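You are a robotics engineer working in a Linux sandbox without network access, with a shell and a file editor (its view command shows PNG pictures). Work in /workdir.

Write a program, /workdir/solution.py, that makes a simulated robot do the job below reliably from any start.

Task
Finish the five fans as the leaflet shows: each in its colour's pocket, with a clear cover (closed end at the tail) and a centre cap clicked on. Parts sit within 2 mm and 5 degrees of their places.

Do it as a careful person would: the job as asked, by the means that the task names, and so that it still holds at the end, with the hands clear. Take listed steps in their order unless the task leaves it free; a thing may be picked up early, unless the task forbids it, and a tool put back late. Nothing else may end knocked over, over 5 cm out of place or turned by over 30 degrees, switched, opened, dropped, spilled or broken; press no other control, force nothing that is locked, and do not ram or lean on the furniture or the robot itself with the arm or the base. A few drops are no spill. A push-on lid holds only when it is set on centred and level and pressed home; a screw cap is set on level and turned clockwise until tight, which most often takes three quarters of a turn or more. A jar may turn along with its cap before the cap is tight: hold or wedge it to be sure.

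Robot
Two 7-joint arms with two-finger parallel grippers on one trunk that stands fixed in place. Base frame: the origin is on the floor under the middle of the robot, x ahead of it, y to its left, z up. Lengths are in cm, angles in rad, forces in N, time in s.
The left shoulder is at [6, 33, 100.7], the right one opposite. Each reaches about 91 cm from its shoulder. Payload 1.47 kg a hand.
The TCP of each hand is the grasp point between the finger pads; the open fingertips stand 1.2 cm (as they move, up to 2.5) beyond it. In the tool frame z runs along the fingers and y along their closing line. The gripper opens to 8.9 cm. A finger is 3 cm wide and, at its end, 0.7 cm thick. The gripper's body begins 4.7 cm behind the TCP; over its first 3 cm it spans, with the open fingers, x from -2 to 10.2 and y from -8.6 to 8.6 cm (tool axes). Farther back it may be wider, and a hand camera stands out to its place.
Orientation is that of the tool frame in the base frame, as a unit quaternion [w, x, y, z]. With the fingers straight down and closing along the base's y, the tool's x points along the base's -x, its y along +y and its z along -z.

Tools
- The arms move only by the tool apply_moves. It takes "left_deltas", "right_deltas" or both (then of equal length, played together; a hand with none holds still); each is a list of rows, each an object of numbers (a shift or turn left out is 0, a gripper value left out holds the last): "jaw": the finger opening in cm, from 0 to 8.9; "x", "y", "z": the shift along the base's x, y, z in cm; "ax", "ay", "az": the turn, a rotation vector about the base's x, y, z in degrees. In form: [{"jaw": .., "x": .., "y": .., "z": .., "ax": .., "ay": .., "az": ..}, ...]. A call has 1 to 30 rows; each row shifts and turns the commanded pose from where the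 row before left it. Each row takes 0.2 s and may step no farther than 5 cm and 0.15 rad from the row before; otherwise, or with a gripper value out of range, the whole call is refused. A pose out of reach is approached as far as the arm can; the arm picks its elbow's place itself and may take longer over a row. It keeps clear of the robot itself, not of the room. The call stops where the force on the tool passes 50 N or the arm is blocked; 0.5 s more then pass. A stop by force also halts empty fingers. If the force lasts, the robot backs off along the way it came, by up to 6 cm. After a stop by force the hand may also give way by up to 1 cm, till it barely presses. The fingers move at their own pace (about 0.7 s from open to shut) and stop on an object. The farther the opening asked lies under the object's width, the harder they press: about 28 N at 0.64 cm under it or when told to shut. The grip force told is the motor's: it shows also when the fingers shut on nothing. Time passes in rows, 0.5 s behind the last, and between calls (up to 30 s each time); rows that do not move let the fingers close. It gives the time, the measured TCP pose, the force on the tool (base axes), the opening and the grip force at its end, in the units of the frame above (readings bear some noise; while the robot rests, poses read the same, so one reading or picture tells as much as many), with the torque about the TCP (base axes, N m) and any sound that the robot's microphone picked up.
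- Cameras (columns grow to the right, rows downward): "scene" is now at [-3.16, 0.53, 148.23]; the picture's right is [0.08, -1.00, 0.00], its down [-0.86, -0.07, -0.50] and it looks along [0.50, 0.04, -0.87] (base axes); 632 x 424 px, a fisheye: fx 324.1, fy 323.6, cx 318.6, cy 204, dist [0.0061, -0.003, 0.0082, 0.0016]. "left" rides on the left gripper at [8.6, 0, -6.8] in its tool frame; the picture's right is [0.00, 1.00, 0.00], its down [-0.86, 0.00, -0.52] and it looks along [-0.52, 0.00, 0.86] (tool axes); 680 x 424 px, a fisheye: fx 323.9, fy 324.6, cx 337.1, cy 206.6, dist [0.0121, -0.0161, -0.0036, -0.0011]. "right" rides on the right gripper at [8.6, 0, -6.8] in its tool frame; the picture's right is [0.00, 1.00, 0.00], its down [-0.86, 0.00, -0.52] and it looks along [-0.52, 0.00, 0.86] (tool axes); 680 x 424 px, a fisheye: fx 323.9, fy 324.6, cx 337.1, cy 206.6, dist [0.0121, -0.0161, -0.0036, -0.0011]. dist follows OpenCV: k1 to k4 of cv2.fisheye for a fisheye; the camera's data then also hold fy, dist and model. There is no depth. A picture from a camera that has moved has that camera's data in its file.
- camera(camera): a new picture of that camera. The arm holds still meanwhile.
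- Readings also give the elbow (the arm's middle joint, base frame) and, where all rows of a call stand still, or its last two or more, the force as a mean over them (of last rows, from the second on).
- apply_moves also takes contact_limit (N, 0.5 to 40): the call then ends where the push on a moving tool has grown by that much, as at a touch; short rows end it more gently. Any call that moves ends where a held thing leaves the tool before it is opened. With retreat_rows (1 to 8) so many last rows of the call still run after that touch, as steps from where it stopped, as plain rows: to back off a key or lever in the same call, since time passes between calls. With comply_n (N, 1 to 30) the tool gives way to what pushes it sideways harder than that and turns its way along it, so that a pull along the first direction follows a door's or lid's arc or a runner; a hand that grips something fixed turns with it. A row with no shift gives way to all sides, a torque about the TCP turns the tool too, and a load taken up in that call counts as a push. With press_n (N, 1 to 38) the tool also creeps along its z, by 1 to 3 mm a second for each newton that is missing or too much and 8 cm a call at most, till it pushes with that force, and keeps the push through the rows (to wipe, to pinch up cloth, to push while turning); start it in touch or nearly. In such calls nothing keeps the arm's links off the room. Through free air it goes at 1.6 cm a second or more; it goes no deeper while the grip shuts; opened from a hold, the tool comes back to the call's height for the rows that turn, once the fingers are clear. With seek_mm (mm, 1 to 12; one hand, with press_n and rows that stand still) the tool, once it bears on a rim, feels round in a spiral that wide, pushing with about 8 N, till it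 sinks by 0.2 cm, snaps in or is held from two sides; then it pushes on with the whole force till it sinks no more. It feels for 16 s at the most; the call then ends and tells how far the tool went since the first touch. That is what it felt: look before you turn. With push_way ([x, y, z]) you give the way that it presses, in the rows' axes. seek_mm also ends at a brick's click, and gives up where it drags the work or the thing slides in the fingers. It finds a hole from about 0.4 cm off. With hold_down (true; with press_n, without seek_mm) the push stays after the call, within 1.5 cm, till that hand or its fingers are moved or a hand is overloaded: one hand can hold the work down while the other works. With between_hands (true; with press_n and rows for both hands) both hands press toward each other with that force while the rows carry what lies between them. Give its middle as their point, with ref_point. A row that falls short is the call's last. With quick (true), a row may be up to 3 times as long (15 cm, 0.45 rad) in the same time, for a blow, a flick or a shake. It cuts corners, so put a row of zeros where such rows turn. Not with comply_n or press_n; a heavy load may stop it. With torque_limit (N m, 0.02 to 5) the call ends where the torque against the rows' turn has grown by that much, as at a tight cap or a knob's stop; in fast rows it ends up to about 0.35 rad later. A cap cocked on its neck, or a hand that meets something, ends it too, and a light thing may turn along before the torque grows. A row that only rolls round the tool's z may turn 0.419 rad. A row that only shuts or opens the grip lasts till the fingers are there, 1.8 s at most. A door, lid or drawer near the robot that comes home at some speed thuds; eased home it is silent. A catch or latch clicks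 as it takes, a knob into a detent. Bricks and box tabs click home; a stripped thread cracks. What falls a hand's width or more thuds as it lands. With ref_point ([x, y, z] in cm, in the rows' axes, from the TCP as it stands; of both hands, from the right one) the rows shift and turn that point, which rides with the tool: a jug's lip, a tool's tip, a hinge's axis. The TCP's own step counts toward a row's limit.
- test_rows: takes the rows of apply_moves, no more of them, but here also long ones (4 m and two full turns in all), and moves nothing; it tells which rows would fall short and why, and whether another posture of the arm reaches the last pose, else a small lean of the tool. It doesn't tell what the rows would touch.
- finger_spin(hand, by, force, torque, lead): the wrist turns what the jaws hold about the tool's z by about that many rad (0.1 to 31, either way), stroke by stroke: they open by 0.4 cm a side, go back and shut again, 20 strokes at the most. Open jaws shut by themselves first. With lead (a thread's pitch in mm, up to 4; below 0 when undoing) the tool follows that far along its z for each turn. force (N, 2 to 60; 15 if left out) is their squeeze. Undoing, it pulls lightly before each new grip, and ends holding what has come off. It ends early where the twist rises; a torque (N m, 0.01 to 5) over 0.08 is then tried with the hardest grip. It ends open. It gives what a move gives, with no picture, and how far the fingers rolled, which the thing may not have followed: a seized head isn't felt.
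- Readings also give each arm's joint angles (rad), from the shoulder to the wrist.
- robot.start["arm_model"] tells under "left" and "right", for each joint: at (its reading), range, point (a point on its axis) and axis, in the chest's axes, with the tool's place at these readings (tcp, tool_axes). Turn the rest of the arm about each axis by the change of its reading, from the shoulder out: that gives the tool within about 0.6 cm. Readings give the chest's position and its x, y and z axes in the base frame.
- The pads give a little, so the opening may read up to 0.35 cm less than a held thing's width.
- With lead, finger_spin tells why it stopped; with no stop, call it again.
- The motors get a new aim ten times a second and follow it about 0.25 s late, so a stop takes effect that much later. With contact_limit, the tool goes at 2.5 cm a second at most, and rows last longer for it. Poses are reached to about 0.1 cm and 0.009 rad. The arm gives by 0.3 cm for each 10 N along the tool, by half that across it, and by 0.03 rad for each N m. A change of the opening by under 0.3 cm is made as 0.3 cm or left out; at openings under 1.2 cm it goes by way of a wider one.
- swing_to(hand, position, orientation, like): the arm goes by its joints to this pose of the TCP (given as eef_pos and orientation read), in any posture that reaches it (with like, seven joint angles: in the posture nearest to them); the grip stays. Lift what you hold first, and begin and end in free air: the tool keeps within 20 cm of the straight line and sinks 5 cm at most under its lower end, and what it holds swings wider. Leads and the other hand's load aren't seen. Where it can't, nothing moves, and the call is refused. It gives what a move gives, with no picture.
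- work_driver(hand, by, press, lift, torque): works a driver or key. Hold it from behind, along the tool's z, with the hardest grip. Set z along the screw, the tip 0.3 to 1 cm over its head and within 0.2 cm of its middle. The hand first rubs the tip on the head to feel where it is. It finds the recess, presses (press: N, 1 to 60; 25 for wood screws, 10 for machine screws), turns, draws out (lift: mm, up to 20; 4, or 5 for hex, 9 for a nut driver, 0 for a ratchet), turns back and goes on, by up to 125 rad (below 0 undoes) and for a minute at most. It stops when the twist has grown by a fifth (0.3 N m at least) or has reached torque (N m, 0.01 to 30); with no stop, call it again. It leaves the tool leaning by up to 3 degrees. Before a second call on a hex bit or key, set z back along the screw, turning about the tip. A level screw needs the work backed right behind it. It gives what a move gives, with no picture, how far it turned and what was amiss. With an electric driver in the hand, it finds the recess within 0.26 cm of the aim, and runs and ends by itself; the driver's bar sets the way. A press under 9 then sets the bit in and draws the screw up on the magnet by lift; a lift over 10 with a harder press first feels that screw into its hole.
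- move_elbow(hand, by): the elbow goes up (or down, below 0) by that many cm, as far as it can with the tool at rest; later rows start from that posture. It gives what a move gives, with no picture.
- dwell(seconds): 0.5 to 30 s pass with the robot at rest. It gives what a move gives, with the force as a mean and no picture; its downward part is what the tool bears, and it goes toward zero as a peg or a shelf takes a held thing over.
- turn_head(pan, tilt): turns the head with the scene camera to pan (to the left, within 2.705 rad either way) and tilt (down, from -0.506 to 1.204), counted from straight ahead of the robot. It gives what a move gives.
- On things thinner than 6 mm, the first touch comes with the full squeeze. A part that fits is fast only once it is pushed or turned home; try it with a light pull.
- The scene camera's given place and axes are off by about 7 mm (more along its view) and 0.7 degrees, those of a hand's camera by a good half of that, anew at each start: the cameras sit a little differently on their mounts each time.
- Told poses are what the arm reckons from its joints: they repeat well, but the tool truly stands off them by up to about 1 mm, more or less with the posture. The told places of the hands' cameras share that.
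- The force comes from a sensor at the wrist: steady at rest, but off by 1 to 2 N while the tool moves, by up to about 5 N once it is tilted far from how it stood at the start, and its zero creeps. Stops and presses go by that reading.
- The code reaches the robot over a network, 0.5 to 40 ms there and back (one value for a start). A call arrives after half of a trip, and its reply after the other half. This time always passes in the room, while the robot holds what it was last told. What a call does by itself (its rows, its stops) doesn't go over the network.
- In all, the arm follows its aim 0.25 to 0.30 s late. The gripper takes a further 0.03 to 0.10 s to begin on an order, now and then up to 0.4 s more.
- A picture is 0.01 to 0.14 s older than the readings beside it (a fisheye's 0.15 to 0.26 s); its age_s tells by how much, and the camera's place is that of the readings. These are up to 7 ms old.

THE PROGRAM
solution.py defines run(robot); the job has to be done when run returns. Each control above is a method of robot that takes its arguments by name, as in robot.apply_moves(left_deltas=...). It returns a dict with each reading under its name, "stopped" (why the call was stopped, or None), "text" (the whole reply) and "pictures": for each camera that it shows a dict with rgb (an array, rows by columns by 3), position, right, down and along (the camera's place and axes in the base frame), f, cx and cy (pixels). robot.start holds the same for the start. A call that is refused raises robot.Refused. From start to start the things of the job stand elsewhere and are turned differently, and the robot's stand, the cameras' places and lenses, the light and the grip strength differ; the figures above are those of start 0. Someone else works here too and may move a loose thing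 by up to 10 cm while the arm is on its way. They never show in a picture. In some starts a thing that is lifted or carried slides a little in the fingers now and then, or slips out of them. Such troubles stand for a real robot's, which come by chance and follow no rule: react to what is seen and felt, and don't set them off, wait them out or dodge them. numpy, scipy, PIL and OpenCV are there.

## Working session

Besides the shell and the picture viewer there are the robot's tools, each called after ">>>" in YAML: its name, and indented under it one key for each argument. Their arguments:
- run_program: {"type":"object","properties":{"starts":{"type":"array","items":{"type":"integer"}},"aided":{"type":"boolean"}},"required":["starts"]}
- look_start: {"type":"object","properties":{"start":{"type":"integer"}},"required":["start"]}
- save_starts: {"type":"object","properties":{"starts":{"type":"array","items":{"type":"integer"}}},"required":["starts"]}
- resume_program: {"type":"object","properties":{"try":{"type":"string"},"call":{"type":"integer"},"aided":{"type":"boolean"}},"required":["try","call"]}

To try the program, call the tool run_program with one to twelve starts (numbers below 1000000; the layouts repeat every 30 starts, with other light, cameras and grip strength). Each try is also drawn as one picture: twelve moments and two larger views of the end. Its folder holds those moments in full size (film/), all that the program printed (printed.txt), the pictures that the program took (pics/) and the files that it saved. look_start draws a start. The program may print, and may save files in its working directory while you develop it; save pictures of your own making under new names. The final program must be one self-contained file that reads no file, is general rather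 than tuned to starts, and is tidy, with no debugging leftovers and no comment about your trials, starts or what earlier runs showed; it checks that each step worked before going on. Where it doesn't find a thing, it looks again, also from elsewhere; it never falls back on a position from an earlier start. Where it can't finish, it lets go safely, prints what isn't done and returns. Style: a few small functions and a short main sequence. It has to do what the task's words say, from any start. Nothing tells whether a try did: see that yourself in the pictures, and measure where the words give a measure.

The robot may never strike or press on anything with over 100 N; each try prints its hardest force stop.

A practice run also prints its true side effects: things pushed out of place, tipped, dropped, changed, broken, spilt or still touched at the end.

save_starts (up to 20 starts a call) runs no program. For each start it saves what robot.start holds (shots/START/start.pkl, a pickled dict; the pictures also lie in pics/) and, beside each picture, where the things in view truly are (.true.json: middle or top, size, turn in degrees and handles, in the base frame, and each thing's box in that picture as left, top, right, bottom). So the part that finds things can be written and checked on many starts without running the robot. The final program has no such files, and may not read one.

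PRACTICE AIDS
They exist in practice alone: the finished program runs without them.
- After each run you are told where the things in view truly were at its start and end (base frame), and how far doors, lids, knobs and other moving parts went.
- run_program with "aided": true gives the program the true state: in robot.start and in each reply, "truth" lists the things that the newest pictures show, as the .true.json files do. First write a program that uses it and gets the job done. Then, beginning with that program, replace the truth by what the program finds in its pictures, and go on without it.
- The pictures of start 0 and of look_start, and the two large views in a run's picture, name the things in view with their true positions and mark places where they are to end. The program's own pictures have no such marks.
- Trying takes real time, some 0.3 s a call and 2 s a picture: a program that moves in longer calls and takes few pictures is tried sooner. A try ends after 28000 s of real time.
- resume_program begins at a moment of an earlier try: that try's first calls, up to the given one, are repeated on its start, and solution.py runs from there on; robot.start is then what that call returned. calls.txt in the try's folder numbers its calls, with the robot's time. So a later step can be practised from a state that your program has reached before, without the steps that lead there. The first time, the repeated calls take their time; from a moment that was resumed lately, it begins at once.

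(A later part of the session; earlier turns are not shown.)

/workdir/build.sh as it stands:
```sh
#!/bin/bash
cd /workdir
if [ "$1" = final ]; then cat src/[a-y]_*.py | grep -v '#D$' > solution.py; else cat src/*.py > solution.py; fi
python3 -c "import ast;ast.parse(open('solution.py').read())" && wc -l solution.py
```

```bash
cd /workdir; cat src/c_arm.py src/d_look.py
```

```text
# ---------------------------------------------------------------- the arms

def raised(frame, height):
    return pose(z=height) @ frame


class Arm:
    """One arm: its kinematics, its last readings and its elementary moves."""

    def __init__(self, robot, name):
        self.robot, self.name = robot, name
        model = robot.start["arm_model"][name]
        chest = frame_of(np.transpose(robot.start["chest axes"]), robot.start["chest position"])
        self.pivots, self.axes = apply(chest, np.array(model["point"])), model["axis"] @ chest[:3, :3].T
        self.axes /= norm(self.axes, axis=1, keepdims=True)
        self.model_joints, self.limits = np.array(model["at"]), np.transpose(model["range"])
        self.model_tool = chest @ frame_of(np.transpose(model["tool_axes"]), model["tcp"])
        self.twists = np.zeros((7, 4, 4))
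        self.twists[:, :3, :3], self.twists[:, :3, 3] = np.cross(np.eye(3), self.axes[:, None]), np.cross(self.pivots, self.axes)
        self.shoulder, self.side = self.pivots[0], np.sign(self.pivots[0, 1])
        self.home = pose(38, 52 * self.side, TABLE + 30, 20 * self.side, -10) @ DOWNWARD
        self.mount = np.eye(4)      # the hand camera's true place, seen from its told place
        self.zeros = np.zeros(7)    # how far the joints truly stand off their readings
        self.load = None            # the part in the fingers
        self.hold = np.eye(4)       # the tool's pose in that part's frame
        self.span = 0.0             # the opening at which it was gripped
        self.snapped = False        # whether something was heard to click
        self.read(robot.start)

    def read(self, reply):
        turn = Rotation.from_quat(np.roll(reply[f"{self.name}_orientation"], -1)).as_matrix()
        self.tool = frame_of(turn, reply[f"{self.name}_eef_pos"])
        self.jaw, self.joints = reply[f"{self.name}_width"], np.array(reply[f"{self.name}_joint angles"])
        self.snapped |= "snap" in reply["text"]
        self.stopped, self.force = reply.get("stopped"), norm(reply[f"{self.name}_force"])
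        if self.load:
            self.load.pose = self.tool @ inv(self.hold)
            if "left the tool" in (self.stopped or "") or self.jaw < self.span - 0.6:
                self.load = None
                raise Setback("the part slipped out of the fingers")

    def links(self, joints):
        """Where each link has moved from the model's posture, for many sets of joint angles."""
        angles = (joints - self.model_joints)[..., None, None]
        links = np.eye(4) + np.sin(angles) * self.twists + (1 - np.cos(angles)) * (self.twists @ self.twists)
        for k in range(1, 7):
            links[:, k] = links[:, k - 1] @ links[:, k]
        return links

    def tools(self, joints):
        return self.links(joints)[:, 6] @ self.model_tool

    def misreckoning(self, joints):
        """The small moves from where the hand is told to be to where it truly is."""
        return self.tools(joints + self.zeros) @ inv(self.tools(joints))

    def solve(self, tools, joints, relax=0.0):
        """Joint angles for many tool poses, starting from guesses; NaN where a pose is out of reach."""
        for _ in range(24):
            links = self.links(joints)
            tool = links[:, 6] @ self.model_tool
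            axes = (links[..., :3, :3] @ self.axes[..., None])[..., 0]
            levers = tool[:, None, :3, 3] - apply(links, self.pivots[:, None])[:, :, 0]
            effect = np.concatenate([np.cross(axes, levers) / 30, axes], 2).swapaxes(1, 2)
            error = np.c_[(tools - tool)[:, :3, 3] / 30, np.cross(tool[:, :3, :3], tools[:, :3, :3], axis=1).sum(2) / 2]
            wish = (-relax * joints * [0, 0, 1, 0, 1, 0, 0])[..., None]
            gram = effect @ effect.swapaxes(1, 2) + 1e-4 * np.eye(6)
            step = (wish + effect.swapaxes(1, 2) @ np.linalg.solve(gram, error[..., None] - effect @ wish))[..., 0]
            joints = joints + step / np.maximum(1, np.abs(step).max(1, keepdims=True) / 0.4)
        good = np.all((joints > self.limits[0]) & (joints < self.limits[1]), 1) & (norm(tools - tool, axis=(1, 2)) < 0.15)
        return np.where(good[:, None], joints, np.nan)

    def postures(self, tools):
        """The plainest postures for many tool poses, with room left to every joint limit; else NaN."""
        azimuth = np.radians(bearing((tools[:, :3, 3] - self.shoulder).T))
        spin = azimuth - np.arctan2(tools[:, 0, 1], -tools[:, 1, 1])
        joints = np.tile([0.0, 0.6, 0.0, 1.7, 0.0, 0.5, 0.0], (len(tools), 1))
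        joints[:, [0, 6]] = np.sign(self.axes[0, 2]) * np.c_[azimuth, (spin + np.pi) % (2 * np.pi) - np.pi]
        joints = self.solve(tools, joints, 0.7)
        roomy = np.all((joints > self.limits[0] + 0.08) & (joints < self.limits[1] - 0.08), 1)
        return np.where((roomy & (joints[:, 3] > 0.55) & (joints[:, 3] < 2.9))[:, None], joints, np.nan)

    def strain(self, tools):
        """How awkward each tool pose is, mainly by how straight the elbow is; infinite if out of reach."""
        joints = self.postures(tools)
        return np.nan_to_num(3 * np.maximum(1.3 - joints[:, 3], 0) ** 2 + 0.3 * norm(joints[:, [2, 4]], axis=1), nan=np.inf)

    def rows(self, rows, **options):
        self.read(self.robot.apply_moves(**{f"{self.name}_deltas": rows}, **options))

    def shift(self, goal, step=2.0, **options):
        """Go straight to a tool pose near by; returns how far above it the tool ended."""
        move = np.r_[(goal - self.tool)[:3, 3], Rotation.from_matrix((goal @ inv(self.tool))[:3, :3]).as_rotvec(degrees=True)]
        count = int(min(30, max(norm(move[:3]) / step, norm(move[3:]) / min(7.0, 7 * step)) + 1))
        self.rows([dict(zip(("x", "y", "z", "ax", "ay", "az"), (move / count).tolist()))] * count, **options)
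        return self.tool[2, 3] - goal[2, 3]

    def swing(self, goal, joints):
        turn = np.roll(Rotation.from_matrix(goal[:3, :3]).as_quat(), 1)
        try:
            self.read(self.robot.swing_to(hand=self.name, position=goal[:3, 3].tolist(), orientation=turn.tolist(),
                                          like=joints.tolist()))
        except self.robot.Refused as e:
            note("refused", e)  #D
            self.shift(goal, 4.0)
        if norm((goal - self.tool)[:3, 3]) > 1.0 or self.force > 7: note("swing missed", (goal - self.tool)[:3, 3], self.force, self.stopped)  #D
        if self.stopped or self.force > 12 or norm((goal - self.tool)[:3, 3]) > 3.0:
            raise Setback(f"the {self.name} arm was held up on its way")

    def go_home(self):
        """Rise above everything on the table and swing to the rest pose."""
        if self.tool[2, 3] < self.home[2, 3] - 5:
            self.shift(raised(self.tool, self.home[2, 3] - self.tool[2, 3]))
        self.swing(self.home, self.postures(self.home[None])[0])

    def set_jaw(self, opening):
        self.rows([{"jaw": float(opening)}])

    def look(self):
        self.read(self.robot.dwell(seconds=0.5))
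        return View(self.robot.camera(camera=self.name)["pictures"][self.name], self.mount, self.tool, self.jaw)


# ---------------------------------------------------------------- the bench and the ways across it

@dataclass(eq=False)
class Thing:
    shape: Kind             # its kind, or what that looks like the way it has fallen
    pose: np.ndarray
    strayed: bool = False   # whether it was found only after a setback
    pocket: int = None      # where a fan belongs by its colour

    @property
    def kind(self):
        return PARTS.get(self.shape.name, self.shape)

    @property
    def fallen(self):
        return self.shape is not self.kind


class Bench:
    """The arms, and what is known to stand on the table."""

    def __init__(self, robot):
        self.robot = robot
        self.arms = [Arm(robot, "left"), Arm(robot, "right")]
        self.fixture = None     # its pose
        self.labels = {}        # the hues of the pockets' labels in each arm's camera
        self.furniture, self.loose = [], []
        self.placed = {}        # finished parts by (kind, pocket)
        self.busy = None        # the part of a step that has not ended yet
        self.hemmed_in = 0      # how many parts could not be got at since the last one was placed
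        self.tried = []         # the grips taken since then; one that keeps failing gives way to others
        self.searches = 0       # how often the whole table has been searched; each search looks from other sides

    def seat(self, kind, pocket):
        return self.fixture @ POCKETS[pocket] @ kind.seat

    def parts(self):
        return [*self.loose, *self.placed.values()]

    def lacks(self, kind):
        """How many parts of this kind have not been found."""
        return len(POCKETS) - sum(part.kind.name == kind.name for part in self.parts())

    def open_pockets(self, kind):
        return [pocket for pocket in range(len(POCKETS)) if (kind, pocket) not in self.placed]

    def relief(self, margin, without=None, extra=()):
        """A function that gives the height of whatever stands within margin of each point."""
        cell, corner = 0.12, np.array([0.0, -90.0])
        things = [thing for thing in self.furniture + self.parts() if thing is not without]
        heights = np.full((950, 1550), TABLE, np.float32)
        for top in sorted([apply(t.pose, top) for t in things for top in t.shape.tops] + [*extra], key=lambda top: top[:, 2].max()):
            outline = [np.int32(np.round((top[:, :2] - corner) / cell))[:, ::-1]]
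            cv2.fillPoly(heights, outline, top[:, 2].max())
            cv2.polylines(heights, outline, True, top[:, 2].max(), max(1, round(2 * margin / cell)))

        def height_at(points):
            index = np.clip(np.int32(np.round((points[..., :2] - corner) / cell)), 0, np.array(heights.shape) - 1)
            return heights[index[..., 0], index[..., 1]]
        return height_at


def depth_in(relief, frames, points):
    """How deep the points, carried by each of the frames, lie in the relief; below 0 when they are clear."""
    placed = apply(frames, points)
    return np.max(relief(placed) - placed[..., 2], -1)


def above(place, kind):
    """Where a carried part stops over its place, clear of it even if it sags."""
    return raised(place, 1.9 + kind.sag)


def underside(kind):
    """Points on the outline of a part's underside."""
    return np.vstack([line(a[:2], b[:2], 0.0, 0.8)[:, 0] for top in kind.tops for a, b in zip(top, np.roll(top, 1, 0))])


def between(start, goal, turn=0.0):
    """Close tool poses on the straight way from start to goal, turning by turn about the vertical."""
    rest = Rotation.from_matrix((inv(start) @ pose(yaw=-turn) @ goal)[:3, :3]).as_rotvec()
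    count = int(np.ceil(max(norm((goal - start)[:3, 3]) / 1.5, abs(turn) / 5, norm(rest) / 0.09) - 1e-6))
    frames, shares = np.tile(goal, (count, 1, 1)), np.arange(1, count + 1)[:, None] / max(count, 1)
    if count:
        frames[:, :3, :3] = (Rotation.from_rotvec(shares * [0, 0, turn], degrees=True).as_matrix() @ start[:3, :3]
                             @ Rotation.from_rotvec(shares * rest).as_matrix())
        frames[:, :3, 3] = start[:3, 3] + shares * (goal - start)[:3, 3]
    return frames


def ways(bench, start, goal, turn, points, gap, load, low):
    """The best few finely divided ways between two tool poses that keep a gap to all things.

    A way may back out toward the robot first and come in from there. A low one keeps to the lower end's height.
    """
    relief, found = bench.relief(gap, load), []
    lanes = bench.fixture[0, 3] + np.array([50, 0, -19, -23, -29])
    for out, back in product(set(np.minimum(lanes, start[0, 3])), set(np.minimum(lanes, goal[0, 3]))):
        corners = [start, pose(x=out - start[0, 3]) @ start, pose(x=back - goal[0, 3]) @ goal, goal]
        way = np.concatenate([[start], *map(between, corners, corners[1:], (0, turn, 0)), [goal]])
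        if low:
            way[:, 2, 3] = min(start[2, 3], goal[2, 3])
        index = np.arange(len(way))
        lift = np.maximum(depth_in(relief, way, points) + gap, 0)
        lift = np.max(lift - np.maximum(np.abs(index - index[:, None]) - 2, 0), 1)
        way[:, 2, 3] += lift
        way[[0, -1], 2, 3] = np.maximum(way[[0, -1], 2, 3], (start[2, 3], goal[2, 3]))
        cost = np.sum(1 + (lift ** 2 if load else lift / 20))
        found.append((cost, np.concatenate([[start], between(start, way[0]), way, between(way[-1], goal)])))
    return [way for _, way in sorted(found, key=lambda way: way[0])[:10]]


def swings(arm, way, joints, points, relief, gap):
    """Few (pose, joints) steps along a way, so that swinging between them neither strays far nor nears things."""
    swept = arm.tools(np.linspace(joints[0], joints[-1], len(way)))
    astray = norm(apply(way, points) - apply(swept, points), axis=2).max(1)
    faults = (astray * (astray > np.where(depth_in(relief, swept, points) > -gap / 2, 0.3, 4 * gap)))[1:-1]
    if not faults.any():
        return [(way[-1], joints[-1])]
    k = 1 + np.argmax(faults)
    return [step for part in (slice(k + 1), slice(k, None))
            for step in swings(arm, way[part], joints[part], points, relief, gap)]


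def route(bench, arm, start, goal, load=None, hold=None):
    """The best clear way that the arm can follow between two tool poses, as (pose, joints) steps, or None."""
    first, last = arm.postures(np.array([start, goal]))
    first = arm.joints if start is arm.tool else first
    if np.isnan(first + last).any():
        return None
    headings = np.unwrap(bearing(arm.tools(np.linspace(first, last, 12))[:, :3, 1].T), period=360)
    points = hand_points(3.0 if load else arm.jaw)
    if load:
        body = np.vstack([underside(load.shape) - (0, 0, load.kind.sag), *load.shape.tops])
        points = np.vstack([points, apply(inv(hold), body)])
    for gap, low in [(1.0, True), (0.5, True), (1.0, False)] if load else [(2.5, False), (1.0, False), (0.5, False)]:
        for way in ways(bench, start, goal, headings[-1] - headings[0], points, gap, load, low):
            joints = arm.solve(way, np.linspace(first, last, len(way)))
            if np.all(np.abs(np.diff(joints, axis=0)) < 0.5):
                return swings(arm, way, joints, points, bench.relief(gap / 2, load), gap)
    return None


def travel(bench, arm, goal):
    """Go to a tool pose by a clear way; from a cramped posture, by way of the rest pose."""
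    steps = route(bench, arm, arm.tool, goal, arm.load, arm.hold)
    if steps is None:
        note("by way of home", arm.joints)  #D
        arm.go_home()
        steps = route(bench, arm, arm.tool, goal, arm.load, arm.hold)
    if steps is None:
        raise Setback(f"the {arm.name} arm has no clear way")
    for step in steps:
        arm.swing(*step)


def use(bench, arm):
    """Send the other arm out of the way."""
    for other in bench.arms:
        if other is not arm and apart(other.tool, other.home) > 2:
            travel(bench, other, other.home)


# ---------------------------------------------------------------- looking round

def aimed(target, distance, yaw, tilt):
    """The tool pose whose camera looks at the target from this distance."""
    tool = pose(*target, yaw, -tilt) @ DOWNWARD
    return tool @ pose(0.52 * distance, 0, -0.86 * distance) @ inv(CAMERA)


def find_fixture(bench):
    """Find the fixture with the head's camera, turning the head if need be."""
    for pan, tilt in [(0.0, 0.9), (0.4, 0.9), (-0.4, 0.9), (0.0, 0.6)]:
        bench.robot.turn_head(pan=pan, tilt=tilt)
        bench.robot.dwell(seconds=0.5)
        view = View(bench.robot.camera(camera="scene")["pictures"]["scene"])
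        guesses = sweep([view], FIXTURE, (40, 90, -35, 35), PLATE, np.arange(-21, 22, 1.5), 0.3)[:3]
        found, match = max((fit([view], FIXTURE, guess, (1, 1, 0.1, 2, 0.1, 0.1), (3, 2, 2)) for guess in guesses),
                           key=lambda result: result[1])
        note("fixture", offset(np.eye(4), found), match)  #D
        if match > 0.6:
            bench.fixture = found
            bench.furniture = [Thing(FIXTURE, found), Thing(NEIGHBOUR, found), Thing(LEAFLET, found @ pose(22, 0, -1))]
            return
    raise Setback("the fixture is not to be seen")


def likely_zeros(arm, joints):
    """A basis for the errors of the joints' zeros, of such a size that the tool stands off by under a millimetre."""
    effect = np.array([(arm.tools(joints + step) - arm.tools(joints))[:, :3, 3].ravel() for step in 0.004 * np.eye(7)])
    return 0.004 * np.linalg.cholesky(inv(effect @ effect.T / len(joints) / 0.02 ** 2 + np.eye(7)))


def calibrate(bench, arm):
    """Work out the errors of the hand camera's place and of the joints from views of the empty fixture."""
    use(bench, arm)
    views, joints = [], []
    for y, distance, yaw, tilt in [(6, 28, -20, 25), (14, 24, -70, 5), (6, 24, -30, 5),
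                                   (0, 30, -30, 40), (2, 26, 10, 10), (12, 24, 40, 20)]:
        tool = aimed(apply(bench.fixture, np.array([[-7, y * arm.side, 0]]))[0], distance, yaw * arm.side, tilt)
        if route(bench, arm, arm.tool, tool):
            travel(bench, arm, tool)
            views.append(arm.look())
            joints.append(arm.joints)
    if len(views) < 3:
        raise Setback(f"the {arm.name} camera cannot be brought over the fixture")
    area = np.repeat(bench.fixture[:2, 3], 2) + [-4, 4, -4, 4]
    guess = sweep(views[:1], FIXTURE, area, PLATE, bearing(bench.fixture[:, 0]) + np.arange(-3, 4), 0.4)[0]
    told, basis = np.array([view.told for view in views]), likely_zeros(arm, np.array(joints))

    def adopt(parameters):
        arm.mount, arm.zeros = pose(*parameters[:6]), basis @ parameters[12:]
        bench.fixture = bench.furniture[0].pose = guess @ pose(*parameters[6:12])
        for view, frame in zip(views, arm.misreckoning(np.array(joints)) @ told @ arm.mount):
            view.frame = frame
        return [inv(view.frame) @ bench.fixture for view in views]

    best, match = align(views, FIXTURE, adopt, [0.5] * 6 + [1, 1, 0.02, 2, 0.02, 0.02] + [1] * 7, (14, 10, 6, 4, 3, 2, 1.5, 1.5))
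    adopt(best)
    note("calibrated", len(views), best[:6], offset(np.eye(4), bench.fixture)[:4], np.degrees(arm.zeros), match)  #D
    if match < 0.6:
        raise Setback(f"the {arm.name} camera could not be calibrated")
    border = box(-15.05, -13.45, -2.55, 2.55, 0.0)[:, 0]
    bench.labels[arm] = [colour(views, apply(bench.fixture @ pocket, border)) for pocket in POCKETS]
    return views


def find_furniture(bench, views):
    """Find the leaflet behind the fixture and the tray beside it."""
    del bench.furniture[2:]
    for kind, area in (LEAFLET, (12, 34, -12, 12)), (TRAY, (-20, 20, -50, -22)):
        guess = sweep(views, kind, np.repeat(bench.fixture[:2, 3], 2) + area, TABLE, np.arange(-21, 22, 1.5))[0]
        found, match = fit(views, kind, guess, (1, 1, 0.02, 3, 0.02, 0.02))
        note(kind.name, offset(np.eye(4), found), match)  #D
        if match < 0.4:
            raise Setback(f"the {kind.name} is not to be seen")
        bench.furniture.append(Thing(kind, found))


def lookout(bench, arm, target, eye):
    """A clear tool pose with the camera at eye, or farther back or nearer to the arm if need be; else None."""
    relief = bench.relief(3.0)
    for share, scale in product(np.linspace(0, 1, 6), (1.0, 1.2, 1.45)):
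        place = target + scale * (eye - target)
        outward = (place - arm.shoulder) * (1, 1, 0)
        place += share * outward * (50 / norm(outward) - 1)
        tilt = 23 + np.degrees(np.arctan2((target - place) @ outward / norm(outward), (place - target)[2]))
        tool = pose(*place, bearing(outward), -np.clip(tilt, -5, 50)) @ DOWNWARD @ inv(CAMERA)
        if depth_in(relief, tool, hand_points(8.9)) < -3 and route(bench, arm, arm.home, tool):
            return tool
    return None


def look_round(bench, sights):
    """Take a view for each (target, eye) with the nearer arm; returns that arm and the views."""
    arm = min(bench.arms, key=lambda arm: norm(np.mean(sights, (0, 1)) - arm.shoulder))
    use(bench, arm)
    views = []
    for target, eye in sights:
        tool = lookout(bench, arm, target, eye)
        if tool is not None:
            travel(bench, arm, tool)
            if arm.jaw < 8:
                arm.set_jaw(8.9)
            views.append(arm.look())
            views[-1].frame = arm.misreckoning(arm.joints[None])[0] @ views[-1].frame
    if not views:
        raise Setback("there is no place to look from")
    return arm, views


def overlap(a, b):
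    """Whether two things would take up the same room."""
    outlines = [cv2.convexHull(np.float32(apply(t.pose, underside(t.shape))[:, :2])) for t in (a, b)]
    shared = cv2.intersectConvexConvex(*outlines)[0]
    return shared > 0.3 * min(map(cv2.contourArea, outlines)) and abs(a.pose[2, 3] - b.pose[2, 3]) < 2


def best_fit(views, kind, guess, strayed):
    """Fit a part in several ways round the guess; only one that has strayed may lie on its back."""
    turns = {COVER: (0, 180), CAP: (0,)}.get(kind, (0, -6, 6))
    sides = [(kind, 0.0), (kind.back, 0.2 if kind is CAP else -0.02)] if strayed and kind.back else [(kind, 0.0)]
    results = []
    for turn, (shape, favour), (spread, bonus) in product(turns, sides, ((LYING, 0.06), (PROPPED, 0.0))):
        place, match = fit(views, shape, guess @ pose(yaw=turn), spread)
        results.append((match + favour + bonus, Thing(shape, place, strayed), match))
    return max(results, key=lambda result: result[0])[1:]


def credible(views, relief, thing):
    """Whether a part rests on something and is seen whole, from two sides unless it lies on the table or the tray."""
    outline = apply(thing.pose, underside(thing.shape))
    seen = sum(np.mean(sample(view.free, view.project(outline[None])) > 0.5) for view in views)
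    rests = np.abs(np.percentile(relief(outline) - outline[:, 2], (50, 100))).min() < 0.45
    return seen > (0.9 if thing.pose[2, 3] < TABLE + 0.7 else 1.5) and (rests or thing.kind is FAN)


def detect(bench, views, kind, area, level, strayed):
    """Note the missing parts of one kind that lie about level above the table within an area."""
    yaws = {COVER: np.arange(0, 180, 6), CAP: [0]}.get(kind, np.arange(0, 360, 4))
    least = {FAN: 0.74, CAP: 0.87}.get(kind, 0.82)
    found, failures, relief = [], 0, bench.relief(0.0)
    for guess in sweep(views, kind, area, TABLE + level, yaws):
        taken = bench.parts() + [thing for thing, match in found if match > 0.85]
        if failures < (16 if kind is FAN else 9) and not any(overlap(Thing(kind, guess), thing) for thing in taken):
            thing, match = best_fit(views, kind, guess, strayed)
            if match > least and credible(views, relief, thing):
                found.append((thing, match))
            else:
                failures += 1
    for thing, match in sorted(found, key=lambda result: -result[1]):
        if bench.lacks(kind) and not any(overlap(thing, other) for other in bench.parts()):
            bench.loose.append(thing)
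            check("found %.2f" % match + " fallen" * thing.fallen, thing.kind, thing.pose)  #D


def survey(bench, spots, levels):
    """Look at these spots from three sides each, and note the loose parts round them on so many levels."""
    spots = np.array(spots)
    eyes = apply(pose(yaw=(0, 40, -40)[bench.searches % 3]), np.array([(-15, 0, 27), (5, 14, 27), (5, -14, 27)]))
    arm, views = look_round(bench, [(np.r_[spot, TABLE], np.r_[spot, TABLE] + eye) for spot in spots for eye in eyes])
    area = np.c_[spots.min(0) - 20, spots.max(0) + 20].ravel()
    area[3] = min(area[3], bench.fixture[1, 3] + 56)
    bench.loose = [thing for thing in bench.loose if norm(thing.pose[:2, 3] - spots, axis=1).min() > 10]
    for kind in FAN, *(TOPPLED_FANS if levels > 1 else []), COVER, CAP:
        for level in kind.levels[:levels]:
            if bench.lacks(kind):
                detect(bench, views, kind, area, level, levels > 1)
    for fan in [thing for thing in bench.loose if thing.shape is FAN and thing.pocket is None]:
        hue = colour(views, apply(fan.pose, arc(2.35, 6.05)[:, 0]))
        fan.pocket = int(np.argmin(norm(bench.labels[arm] - hue, axis=1)))
        note("hue", np.float64(norm(bench.labels[arm] - hue, axis=1)))  #D


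def survey_side(bench, side, levels):
    """Survey the table to the left (1) or right (-1) of the fixture, or the fixture and its front (0)."""
    spots = [(-20, 37 * side), (14, 37 * side)] if side else [(-24, 0), (-5, 0)]
    survey(bench, bench.fixture[:2, 3] + spots, levels)


def refit(views, kind, guess, spread, least=0.55):
    """The true pose of a thing that should be about at the guess."""
    found, match = fit(views, kind, guess, spread, (12, 8, 5, 3, 2, 2))
    check("refit %.2f" % match, kind, found, guess)  #D
    if match < least:
        raise Setback(f"the {kind.name} is not where it should be")
    return found


def wall_shows(view, cover, end):
    """How far one end of a cover is brighter than the ground, as a share of the top; None if it isn't seen."""
    eye = view.eye(cover)
    rows = [[(end * x, y, z) for y in np.linspace(-0.8, 0.8, 9)] for x, z in [(5.3, 0.0), (4.8, 0.5), (3.5, 1.2)]]
    pixels = view.project(apply(cover, np.array(rows)))
    if end * eye[0] - 4.8 < 0.35 * eye[2] or sample(view.free, pixels).min() < 0.5:
        return None
    ground, face, top = np.median(sample(view.rgb, pixels).sum(2), 1)
    note("wall", end, (end * eye[0] - 4.8) / eye[2], eye, ground, face, top, (face - ground) / max(top - ground, 30))  #D
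    return (face - ground) / max(top - ground, 30)


def inspect_cover(bench, cover):
    """Look at a cover from beyond both its ends: which side is up, and which end is the open one."""
    sights = [[(end * 4.8, 0, 0), (end * 19, 0, 19)] for end in (1, -1)]
    if cover.strayed:
        sights.append([(0, 0, 0), (0, -np.copysign(15, cover.pose[0, 1]), 19)])
    _, views = look_round(bench, apply(cover.pose, np.array(sights)))
    if cover.strayed:
        seen, match = best_fit(views, COVER, cover.pose, True)
        check("side %.2f" % match + " fallen" * seen.fallen, COVER, seen.pose)  #D
        cover.pose, cover.shape = seen.pose, seen.shape
    if not cover.fallen:
        cover.pose = refit(views, COVER_OUTLINE, cover.pose, (0.5, 0.5, 0.15, 3.0, 0.3, 0.3))
        walls = [(end, wall_shows(view, cover.pose, end)) for view in views for end in (1, -1)]
        if sum(end * (wall - 0.12) for end, wall in walls if wall is not None) > 0:
            cover.pose = cover.pose @ pose(yaw=180)
    check("ends", COVER, cover.pose)  #D
```

```bash
cd /workdir; cat src/e_plan.py src/f_skill.py src/z_debug.py
```

```text
# ---------------------------------------------------------------- choosing a grip

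HOVER = {FAN: 7.0, COVER: 3.5, CAP: 3.5}    # how far above its grip the hand stops to look


@dataclass(eq=False)
class Grip:
    hold: np.ndarray        # the tool's pose in the part's frame once the fingers have closed
    approach: np.ndarray    # the same before that; the closing fingers line a skew part up
    width: float
    opening: float
    points: np.ndarray      # the room that the open and the closed hand need, in the tool frame
    cost: float
    fine: bool              # good enough to put the part in its place with


def make_grip(width, low, contact, along, yaw, tilt, skew=0, roll=0, cost=0.0, play=1.4):
    """A grip with the fingers' lowest corner at height low, and the pads centred contact above that."""
    lean, slant, tip = np.radians([tilt, abs(skew), abs(roll)])
    back = -contact * np.tan(lean)
    front = min(contact / max(np.tan(lean), 1e-6), 3 / np.cos(lean) + back)
    hand = pose(yaw=yaw) @ pose(-(back + front) / 2, 0, low, pitch=-tilt) @ DOWNWARD @ pose(1.5, 0, -TIP)
    opening = min(8.9, (width + 3 * np.sin(slant)) / np.cos(slant) + play)
    approach = pose(along, 0, np.sin(tip) * (opening / 2 + 0.7), skew, 0, roll) @ hand
    return Grip(pose(along) @ hand, approach, width, opening, np.vstack([hand_points(opening), hand_points(width + 0.3)]),
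                cost + abs(tilt - 10) / 30 + abs(skew) / 12 + abs(roll) / 3 + 1.4 - play, cost == yaw == skew == roll == 0 and tilt <= 30)


def fouls_head(grip):
    """Whether a hand at a fan's handle would meet its head."""
    x, y, z = np.vstack([apply(tool, grip.points) for tool in (grip.hold, grip.approach)]).T
    return np.any((np.hypot(x, y) < 2.9) & (z < 7.2))


@lru_cache
def grips(kind):
    tilts = (0, 10, 20, 30, 40, 50, 57)
    if kind.name == "cap":
        return [make_grip(2.4, 0.2, 0.5, along, 0, tilt, cost=abs(along), play=play)
                for (along, tilt), play in product([*product([0], tilts), (0.9, 0), (-0.9, 0)], (1.4, 0.7))]
    if kind.name == "cover":
        return [make_grip(3.2, 0.22, 0.55, *angles, cost=abs(angles[0]) / 4, play=play) for *angles, play
                in product((0, -2, 2), (0, 180), tilts, (0, -15, 15, -30, 30, -42, 42), (0, -5, 5), (1.4, 0.7))]
    if kind is not FAN:
        return [make_grip(3.3, 1.0, 1.5, -7.5, yaw, tilt) for yaw, tilt in product((0, 180), tilts[:4])]
    at_handle = [make_grip(2.7, 1.0, 1.5, *angles, cost=abs(angles[0] + 5.5) / 4)
                 for angles in product((-5.5, -7.5, -9.5), (0, 180), tilts, (0, -15, 15, -30, 30))]
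    at_head = [make_grip(5.1, 3.7, 1.7, 0, yaw, tilt, cost=1.5) for yaw, tilt in product(range(0, 360, 10), tilts)]
    return [grip for grip in at_handle if not fouls_head(grip)] + at_head


@lru_cache
def turning_grips(kind):
    """Steep grips, with which a fallen cap or cover can be stood on end, or a toppled fan rolled up by its head."""
    if kind is CAP.back:
        return [make_grip(2.4, 0.12, 0.5, -0.45, 0, 57)]
    if kind is COVER.back:
        return [make_grip(3.2, 0.22, 0.55, along, yaw, tilt) for along, yaw in [(-3, 0), (3, 180)] for tilt in (40, 50, 57)]
    found, side = [], np.sign(kind.lie[1, 2])
    for tilt, aside in product((-45, -35, 55, 65, 75, 90), range(-25, 26, 10)):
        hand = kind.lie @ pose(0, 0, 5.5, 90 * side * np.sign(tilt) + aside, -tilt) @ DOWNWARD @ pose(z=1.1 - TIP)
        found.append(Grip(hand, hand, 5.1, 6.6, hand_points(6.6), abs(aside) / 20 + abs(tilt) / 100, False))
    return found


def options(bench, arm, part, place, choices):
    """The grips that work with the part at this place, as {grip: (cost, the part's pose)}; a cap may be turned."""
    turns = np.array([pose(yaw=yaw) for yaw in range(0, 360, 5 if part.kind is CAP and place[2, 2] > 0.5 else 360)])
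    pairs = list(product(choices, place @ turns))
    if not pairs:
        return {}
    tools = np.array([frame @ (grip.approach if place is part.pose else grip.hold) for grip, frame in pairs])
    costs = np.array([grip.cost + max(bench.tried.count(grip) - 1, 0) for grip, _ in pairs])
    costs += 0.002 * np.abs(bearing(tools[:, :, 0].T))
    points = np.array([grip.points for grip, _ in pairs])
    for margin, penalty in (0.1, np.inf), (0.35, 1.0), (0.8, 0.3):
        costs[depth_in(bench.relief(margin, part), tools, points) > -0.08] += penalty
    wrist = norm(tools[:, :2, 3] - 22 * tools[:, :2, 2] - arm.shoulder[:2], axis=1)
    left = np.isfinite(costs) & (wrist < 74) & (wrist > (0 if place is part.pose else 25))
    costs[~left] = np.inf
    if left.any():
        costs[left] += np.maximum(arm.strain(tools[left]), arm.strain(raised(tools[left], 3.0)))
    return {pairs[k][0]: (costs[k], pairs[k][1]) for k in np.argsort(-costs) if np.isfinite(costs[k])}


@dataclass
class Move:
    arm: Arm
    grip: Grip
    source: np.ndarray
    target: np.ndarray
    number: int     # of the target, among those asked for; None for a stop on the way


def has_route(bench, part, move):
    arm, start, hold = move.arm, move.source @ move.grip.approach, move.grip.hold
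    return (route(bench, arm, start, above(move.target, part.kind) @ hold, part, hold)
            and route(bench, arm, arm.home, raised(start, HOVER[part.kind])))


def moves(bench, part, source, targets, offered):
    """For each target in turn to which one hand can take the part from source, the cheapest way to do so."""
    starts = {arm: options(bench, arm, part, source, offered) for arm in bench.arms}
    for number, target in enumerate(targets):
        found = []
        for arm, start in starts.items():
            handy = sorted(start, key=lambda grip: start[grip][0])[:8]
            found += [(start[grip][0] + 2 * cost, Move(arm, grip, start[grip][1], end, number))
                      for grip, (cost, end) in options(bench, arm, part, target, handy).items()]
        for _, move in sorted(found, key=lambda result: result[0])[:4]:
            if has_route(bench, part, move):
                yield move
                break


def free_spots(bench, part, source, target):
    """Free places for the part on the table in front of the fixture, those nearest to its way first."""
    middle = pose(x=4.7 if part.kind is FAN else 0.0)
    yaws = [0] if part.shape is CAP else [0, -45, 45, -90, 90, -135, 135, 180]
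    spots = [(bench.fixture @ pose(x, y, TABLE - bench.fixture[2, 3], yaw) @ middle, abs(yaw))
             for x, y, yaw in product((-31, -26, -21, -12, -3), range(-48, 49, 8), yaws)]
    relief, outline = bench.relief(2.5, part), underside(part.shape)
    spots = [(apart(spot, source) + apart(spot, target) + yaw / 6, spot) for spot, yaw in spots
             if relief(apply(spot, outline)).max() == TABLE]
    return [spot for _, spot in sorted(spots, key=lambda spot: spot[0])]


def leaning_spots(bench, part):
    """Places where a fallen part can be let go, so that it tips onto a free spot the right way up."""
    spots = free_spots(bench, part, part.pose, bench.fixture)[:40]
    if part.kind is FAN:
        lie = part.shape.lie
        return [spot @ pose(z=0.042 * lean, roll=-lean * np.sign(lie[1, 2])) @ inv(lie) for lean in (0, 12, 24) for spot in spots]
    leans = {CAP: [pose(-2.1, 0, 1.45, pitch=86)],
             COVER: [pose(-4.3, 0, 4.92, pitch=110) @ pose(yaw=yaw) for yaw in (0, 180)]}[part.kind]
    return [spot @ lean for spot in spots for lean in leans]


def plan(bench, part, targets, offered):
    """The part's next move: to a target with one of the offered grips, or first to a spot where one can be taken."""
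    outline = apply(part.pose, underside(part.shape))
    part.pose = raised(part.pose, max(0.0, np.min(bench.relief(0.0, part)(outline) - outline[:, 2])))
    for move in moves(bench, part, part.pose, targets, offered):
        return move
    for move in moves(bench, part, part.pose, free_spots(bench, part, part.pose, targets[0])[:80], grips(part.shape)):
        if any(moves(bench, part, move.target, targets, offered)):
            move.number = None
            return move
    bench.hemmed_in += 1
    raise Setback(f"no hand can fetch the {part.kind.name} at {part.pose[:2, 3].round()}")


# ---------------------------------------------------------------- handling the parts

def take(bench, part, move):
    """Pick a part up; it is looked at from above and, unless it is a toppled fan, again between the open fingers."""
    arm, grip, part.pose = move.arm, move.grip, move.source
    note("PLAN", part.kind.name, move.arm.name, offset(np.eye(4), move.source)[:4], "->", offset(np.eye(4), move.target)[:5], offset(np.eye(4), move.grip.approach @ DOWNWARD))  #D
    bench.tried.append(grip)
    use(bench, arm)
    travel(bench, arm, raised(part.pose @ grip.approach, HOVER[part.kind]))
    arm.set_jaw(grip.opening)
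    spread = (0.5, 0.5, 0.06, 0.01 if part.kind is CAP else 3.0, 0.2, 0.2)
    for _ in range(1 if part.shape in TOPPLED_FANS else 2):
        part.pose = refit([arm.look()], part.shape, part.pose, spread, 0.5)
        short = arm.shift(part.pose @ grip.approach, 0.5, contact_limit=4)
        note("down", short)  #D
        if short > 0.4:
            raise Setback(f"the fingers met something beside the {part.kind.name}")
    along, _, up = offset(arm.tool @ inv(grip.approach), part.pose)[:3]
    arm.set_jaw(grip.width - 0.9)
    note("closed", arm.jaw, along, up)  #D
    if not grip.width - 0.5 < arm.jaw < max(grip.width + 0.5, grip.opening - 1.0):
        raise Setback(f"the fingers did not close on the {part.kind.name}")
    bench.loose.remove(part)
    arm.snapped = False
    arm.load, arm.hold, arm.span = part, pose(-along, 0, -up) @ grip.hold, min(arm.jaw, grip.width)


def release(arm):
    """Open the fingers and rise; returns the part that was held."""
    part, arm.load = arm.load, None
    arm.set_jaw(min(8.9, arm.jaw + 1.3))
    arm.shift(raised(arm.tool, 3.0))
    return part


def set_down(bench, arm, spot):
    """Lower the held part onto a free spot of the table till it touches."""
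    travel(bench, arm, above(spot, arm.load.kind) @ arm.hold)
    arm.shift(raised(spot, -0.5) @ arm.hold, 0.15, contact_limit=5)
    part = release(arm)
    part.pose = spot
    bench.loose.append(part)


def check_hold(arm, view):
    """Measure how the part lies in the fingers."""
    spread = (0.4, 0.15, 0.2, 1.0, 2.0, 0.3) if arm.load.kind is FAN else (0.4, 0.15, 0.05, 1.0, 0.4, 0.3)
    arm.hold = inv(refit([view], arm.load.kind, arm.load.pose, spread, 0.5)) @ arm.tool


def lower_in(arm, place, top, bottom, asides):
    """Lower the held part from top to bottom over its place; where it lands on a rim, try a little aside."""
    for aside in asides:
        goal = place @ pose(*aside) @ arm.hold
        arm.shift(raised(goal, top), 0.3)
        short = arm.shift(raised(goal, bottom), 0.08, contact_limit=4)
        note("lower", aside, short, offset(goal, arm.tool) * (1, -1, -1, -1, -1, 1))  #D
        if short < 0.28 or arm.snapped:
            return pose(*aside)
        arm.shift(raised(arm.tool, top - bottom - short))
    raise Setback(f"the {arm.load.kind.name} does not go in")


def press(arm, forces):
    for force in forces:
        if not arm.snapped:
            arm.rows([{}] * 6, press_n=force, push_way=[0, 0, -1])
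            note("press", force, arm.snapped, arm.tool[:3, 3])  #D


def fingertips_at(arm, place):
    """The tool pose, turned as it is now, in which the lowest edge of the shut fingertips is at this place."""
    lowest_edge = apply(arm.tool, np.array([[-1.5 * np.sign(arm.tool[2, 0].round(1)), 0.0, TIP]]))[0]
    return pose(*(place[:3, 3] - lowest_edge)) @ arm.tool


def click_on(arm, top):
    """Press the held part till it clicks: as it is held, and if that is not enough with the shut fingertips."""
    press(arm, [15])
    part = release(arm)
    if not arm.snapped:
        arm.set_jaw(0.0)
        touching = fingertips_at(arm, top)
        arm.shift(raised(touching, 1.0), 0.5)
        arm.shift(raised(touching, -0.2), 0.1, contact_limit=4)
        note("touch", offset(touching, arm.tool))  #D
        press(arm, [22, 30, 38, 38])
        arm.shift(raised(arm.tool, 3.0))
    if not arm.snapped:
        raise Setback(f"the {part.kind.name} did not click")


def sight_fan(bench, view, pocket):
    """Where this view shows a seated fan, so that the errors of arm and camera cancel out."""
    try:
        return refit([view], FAN_HEAD, bench.seat(FAN, pocket), (0.3, 0.3, 0.1, 0.01, 0.05, 0.05), 0.4)
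    except Setback:
        if (COVER, pocket) not in bench.placed:
            del bench.placed[FAN, pocket]
        raise


def seat_fan(bench, arm, pocket, target):
    """Lower the fan between the pocket's guides, feeling round if it lands on one."""
    travel(bench, arm, above(target, FAN) @ arm.hold)
    view = arm.look()
    check_hold(arm, view)
    seat = refit([view], FIXTURE, bench.fixture, (0.2, 0.2, 0.05, 0.1, 0.05, 0.05), 0.0) @ POCKETS[pocket]
    arm.shift(raised(seat, 1.3) @ arm.hold, 0.3, contact_limit=5)
    arm.shift(raised(seat, -0.3) @ arm.hold, 0.1, contact_limit=5)
    for _ in range(3):
        note("fan at", offset(seat, arm.load.pose))  #D
        if offset(seat, arm.load.pose)[2] > 0.25:
            arm.rows([{}] * 3, press_n=8, seek_mm=4, push_way=[0, 0, -1])
        else: break  #D
    if offset(seat, arm.load.pose)[2] > 0.25:
        raise Setback("the fan does not go into its pocket")
    release(arm)
    seen = refit([arm.look()], FAN, seat, (0.3, 0.3, 0.2, 2.0, 1.0, 1.0))
    if np.any(np.abs(offset(seat, seen)) > (0.4, 0.4, 0.3, 2, 2, 2.5)):
        raise Setback("the fan does not sit in its pocket")


def click_cover(bench, arm, pocket, target):
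    """Set the open end over the handle's walls, lay the cover down, slide it up to the head and press."""
    travel(bench, arm, above(target, COVER) @ pose(x=-1.5) @ arm.hold)
    view = arm.look()
    check_hold(arm, view)
    seat = sight_fan(bench, view, pocket) @ COVER.seat
    nose_down = pose(x=4.5) @ pose(pitch=4) @ pose(x=-4.8)
    aside = lower_in(arm, seat @ nose_down, 1.4, 0.25, [(0, y) for y in (0, 0.1, 0, -0.1, 0, 0.2, -0.2, 0.3, -0.3)])
    short = arm.shift(seat @ aside @ pose(x=-0.3, z=0.1) @ arm.hold, 0.08, contact_limit=4)
    note("level", short, offset(seat, arm.load.pose))  #D
    if short > 0.48:
        raise Setback("the cover does not lie down")
    arm.shift(seat @ aside @ pose(z=0.05) @ arm.hold, 0.08)
    click_on(arm, raised(seat, 1.4))


def click_cap(bench, arm, pocket, target):
    """Set the cap over the fan's hub and press."""
    travel(bench, arm, pose(x=-2.5) @ above(target, CAP) @ arm.hold)
    seat = frame_of(target[:3, :3], (sight_fan(bench, arm.look(), pocket) @ CAP.seat)[:3, 3])
    arm.shift(raised(seat, 1.5) @ arm.hold)
    ring = [(0.3 * np.cos(a), 0.3 * np.sin(a)) for a in np.radians(range(0, 360, 60))]
    aside = lower_in(arm, seat, 1.0, 0.17, [(0, 0)] + ring)
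    click_on(arm, raised(seat @ aside, 1.1))


def tip_cap(arm, standing):
    """Push a cap that stands on its rim over onto its open side."""
    arm.set_jaw(0.0)
    start, end = (fingertips_at(arm, standing @ pose(z=z)) for z in (-1.4, 1.8))
    arm.shift(raised(start, arm.tool[2, 3] - start[2, 3]))
    arm.shift(start, 0.5, contact_limit=5)
    arm.shift(end, 0.3, contact_limit=5)


def put_aside(bench, arm):
    """Set the held part down on the nearest free spot."""
    part, lifted = arm.load, raised(arm.hold, 0.5)
    grip = Grip(lifted, lifted, arm.jaw, arm.jaw, hand_points(arm.jaw + 1.3), 0.0, False)
    for start in arm.tool, arm.home:
        for spot in free_spots(bench, part, part.pose, part.pose)[:60]:
            for _, spot in options(bench, arm, part, spot, [grip]).values():
                if route(bench, arm, start, above(spot, part.kind) @ arm.hold, part, arm.hold):
                    return set_down(bench, arm, spot)
    raise Setback(f"there is no room to put the {part.kind.name} down")


def clear_hands(bench):
    """Bring both hands into a safe state: loads set down, fingers open and raised."""
    for arm in bench.arms:
        if arm.load:
            put_aside(bench, arm)
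        elif arm.tool[2, 3] < TABLE + 14:
            arm.set_jaw(min(8.9, arm.jaw + 0.8))
            arm.shift(raised(arm.tool, TABLE + 14 - arm.tool[2, 3]))


# ---------------------------------------------------------------- the job

def find_part(bench, kind):
    """The nearest loose part of this kind; while any is missing the table is searched, and then what stands on it."""
    for levels, side in product((2, 4), (0, 1, -1)):
        if bench.lacks(kind):
            bench.searches += side == 0
            survey_side(bench, side, levels)
    parts = [part for part in bench.loose if part.kind is kind and part.pocket in (None, *bench.open_pockets(kind))]
    if not parts:
        raise Setback(f"no {kind.name} is to be seen")
    return sorted(parts, key=lambda part: part.pose[0, 3])[bench.hemmed_in % len(parts)]


def look_again(bench):
    """Let go, forget where the part in work was, and look for it anew."""
    clear_hands(bench)
    part, bench.busy = bench.busy, None
    bench.loose = [thing for thing in bench.loose if thing is not part]
    survey(bench, [part.pose[:2, 3]], 2)


def turn_over(bench, part):
    """Set a fallen part the right way up, or bring it to where that can be done."""
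    move = plan(bench, part, leaning_spots(bench, part), turning_grips(part.shape))
    take(bench, part, move)
    set_down(bench, move.arm, move.target)
    if move.number is not None:
        if part.kind is CAP:
            tip_cap(move.arm, move.target)
        look_again(bench)


def put_on(bench, part):
    """Bring a part to its place, or to where it can be gripped anew for that."""
    kind = part.kind
    pockets = [part.pocket] if kind is FAN else bench.open_pockets(kind)
    seats = [bench.seat(kind, pocket) for pocket in pockets]
    move = plan(bench, part, seats, [grip for grip in grips(kind) if grip.fine])
    take(bench, part, move)
    if move.number is None:
        set_down(bench, move.arm, move.target)
    else:
        pocket = pockets[move.number]
        {FAN: seat_fan, COVER: click_cover, CAP: click_cap}[kind](bench, move.arm, pocket, move.target)
        bench.placed[kind, pocket] = Thing(kind, seats[move.number])
        bench.hemmed_in, bench.tried = 0, []
        note("PLACED", kind.name, pocket)  #D


def next_step(bench):
    """Handle one part: all fans come first, then the covers, then the caps."""
    if bench.busy:
        look_again(bench)
    part = bench.busy = find_part(bench, next(filter(bench.open_pockets, (FAN, COVER, CAP))))
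    if part.kind is COVER:
        inspect_cover(bench, part)
    (turn_over if part.fallen else put_on)(bench, part)
    bench.busy = None


def assemble(bench):
    """Go on through setbacks till all parts are in place, or till many steps in a row have been in vain."""
    done, in_vain = 0, 0
    while any(map(bench.open_pockets, (FAN, COVER, CAP))):
        try:
            next_step(bench)
        except (Setback, bench.robot.Refused) as setback:
            print(f"Setback: {setback}.")
            note("SETBACK", setback)  #D
        done, in_vain = max(done, len(bench.placed)), 0 if len(bench.placed) > done else in_vain + 1
        if in_vain > 11:
            raise Setback(", ".join(f"{len(bench.open_pockets(kind))} {kind.name}s" for kind in (FAN, COVER, CAP))
                          + " are not in place")


def run(robot):
    bench = Bench(robot)
    try:
        for arm in bench.arms:
            arm.go_home()
        find_fixture(bench)
        find_furniture(bench, [view for arm in bench.arms for view in calibrate(bench, arm)])
        survey_side(bench, -1, 1)
        survey_side(bench, 1, 1)
        assemble(bench)
    except (Setback, robot.Refused) as setback:
        print(f"Not finished: {setback}.")
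    try:
        clear_hands(bench)
        for arm in bench.arms:
            travel(bench, arm, arm.home)
    except (Setback, robot.Refused) as setback:
        print(f"The hands are not clear: {setback}.")


# ================= development hooks
import time as _time, pickle as _pickle, traceback as _tb
np.set_printoptions(precision=2, suppress=True, linewidth=200)
_S = dict(calls=0, t=0.0, truth=[], log=None, views=[], fits=[])
def _fmt(a): return "%.2f" % a if isinstance(a, (float, np.floating)) else str(np.round(a, 2).tolist()) if isinstance(a, np.ndarray) or (isinstance(a, tuple) and len(a) == 2) else str(a)
def note(*a):
    _S["log"].write("[%d %.0f] " % (_S["calls"], _S["t"]) + " ".join(map(_fmt, a)) + "\n"); _S["log"].flush()
def _tpose(t):
    k = FAN if "unfinished" in t["name"] else COVER if "cover" in t["name"] else CAP if "cap" in t["name"] else None
    T = pose(*t["centre"], t["yaw"] + 90) @ pose(z=-t["size"][2] / 2)
    return k, (T @ pose(4.7) if k is FAN else T), t
def check(tag, kind, T, guess=None):
    odd = [(t["name"][-5:], t["centre"], t["yaw"], t["tilt"]) for t in _S["truth"] if t["tilt"] > 8 and _tpose(t)[0]]
    if odd and odd != _S.get("odd"): note("ODD", odd); _S["odd"] = odd
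    c = [(tt, t) for k, tt, t in map(_tpose, _S["truth"]) if k and k.name == kind.name]
    s = ""
    if c:
        tt, t = min(c, key=lambda c: norm((c[0] - T)[:3, 3])); e = offset(T, tt)
        s = "true " + _fmt(e[:3 if kind is CAP else 4]) + (" tilt %s" % t["tilt"] if t["tilt"] else "")
    note(tag, kind.name, offset(np.eye(4), T) if guess is None else offset(guess, T), s)
    _S["fits"].append((_S["calls"], tag, kind.name, T, guess))
def dump():
    pass
class _Spy:
    def __init__(s, robot): s._r = robot; s.start = robot.start; s.Refused = robot.Refused
    def __getattr__(s, name):
        def call(**kw):
            r = getattr(s._r, name)(**kw); _S["calls"] += 1; _S["t"] = r.get("time", _S["t"])
            if name == "swing_to" and np.abs(np.array(r[kw["hand"] + "_joint angles"]) - kw["like"]).max() > 0.25: note("   >> unlike", np.array(kw["like"]), np.array(r[kw["hand"] + "_joint angles"]))
            if name == "camera": _S["truth"] = r.get("truth", [])
            heard = [l for l in r["text"].split("\n") if l.startswith("heard")]
            if heard or (r.get("stopped") and "contact_limit" not in kw and "seek_mm" not in kw): note("   >>", name, r.get("stopped"), heard)
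            return r
        return call
_look = Arm.look
def _spy_look(arm):
    v = _look(arm); _S["views"].append((_S["calls"], arm.name, arm.mount, arm.tool, arm.jaw, _S["truth"])); _S.setdefault("fix", {})[_S["calls"]] = arm.misreckoning(arm.joints[None])[0]; return v
Arm.look = _spy_look
_run = run
def run(robot):
    _S["log"] = open("notes.txt", "w"); t0 = _time.process_time(); w0 = _time.time()
    try: _run(_Spy(robot))
    except Exception: note(_tb.format_exc()); print("CRASH", _tb.format_exc()[-400:])
    note("cpu", _time.process_time() - t0, "wall", _time.time() - w0)
    _pickle.dump({k: _S[k] for k in ("views", "fits", "fix")}, open("dbg.pkl", "wb"))
```

```bash
cd /workdir; cp -r src /tmp/src_ctx_start; ./build.sh; cat dev/turntest.py | head -60; (time timeout 500 python3 dev/turntest.py 0 7) 2>&1 | tail -40
```

```text
1323 solution.py
import sys; sys.path.insert(0,'dev')
exec(open('dev/plantest.py').read().split("if __name__")[0])
rng=np.random.default_rng(1)
for s in map(int,sys.argv[1:]):
    b=mkbench(s); b.loose=[t for t in b.loose if t.kind is not FAN]
    for n in range(5): b.placed[FAN,n]=Thing(FAN,b.seat(FAN,n))
    out=[]
    for kind in COVER,CAP:
      for k in range(4):
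        old=[t for t in b.loose if t.kind is kind][k%3]
        if k==0: P=old.pose
        else:
            while 1:
                P=pose(rng.uniform(36,52),rng.uniform(-35,25),74,rng.uniform(0,360))
                if b.relief(0.3)(apply(P,underside(kind))).max()==74: break
        keep=old.pose; old.pose=P; old.shape=kind.back; t0=time.time()
        try:
            m=plan(b,old,leaning_spots(b,old),turning_grips(old.shape)); n=m.number; out.append(f"{kind.name}@{P[:2,3].round()} {m.arm.name[0]} n={n} {time.time()-t0:.0f}s")
        except Setback as e: out.append(f'FAIL {e} {time.time()-t0:.0f}s')
        old.pose=keep; old.shape=kind
    print(s,' | '.join(out),flush=True)
0 cover@[ 49. -23.] r n=0 0s | cover@[36. 10.] l n=57 8s | cover@[41. 12.] l n=0 0s | cover@[ 39. -19.] r n=0 0s | cap@[ 35. -30.] r n=0 0s | cap@[40. -6.] l n=2 0s | cap@[ 40. -25.] r n=1 0s | cap@[37. -3.] l n=None 16s
7 cover@[ 54. -28.] r n=0 0s | cover@[37.  3.] r n=0 0s | cover@[ 45. -19.] r n=0 0s | cover@[44. -4.] r n=0 0s | cap@[ 54. -36.] r n=2 0s | cap@[38. 14.] r n=1 0s | cap@[ 49. -24.] l n=3 1s | cap@[ 39. -30.] r n=0 0s

real	0m27.380s
user	0m27.241s
sys	0m0.192s
```

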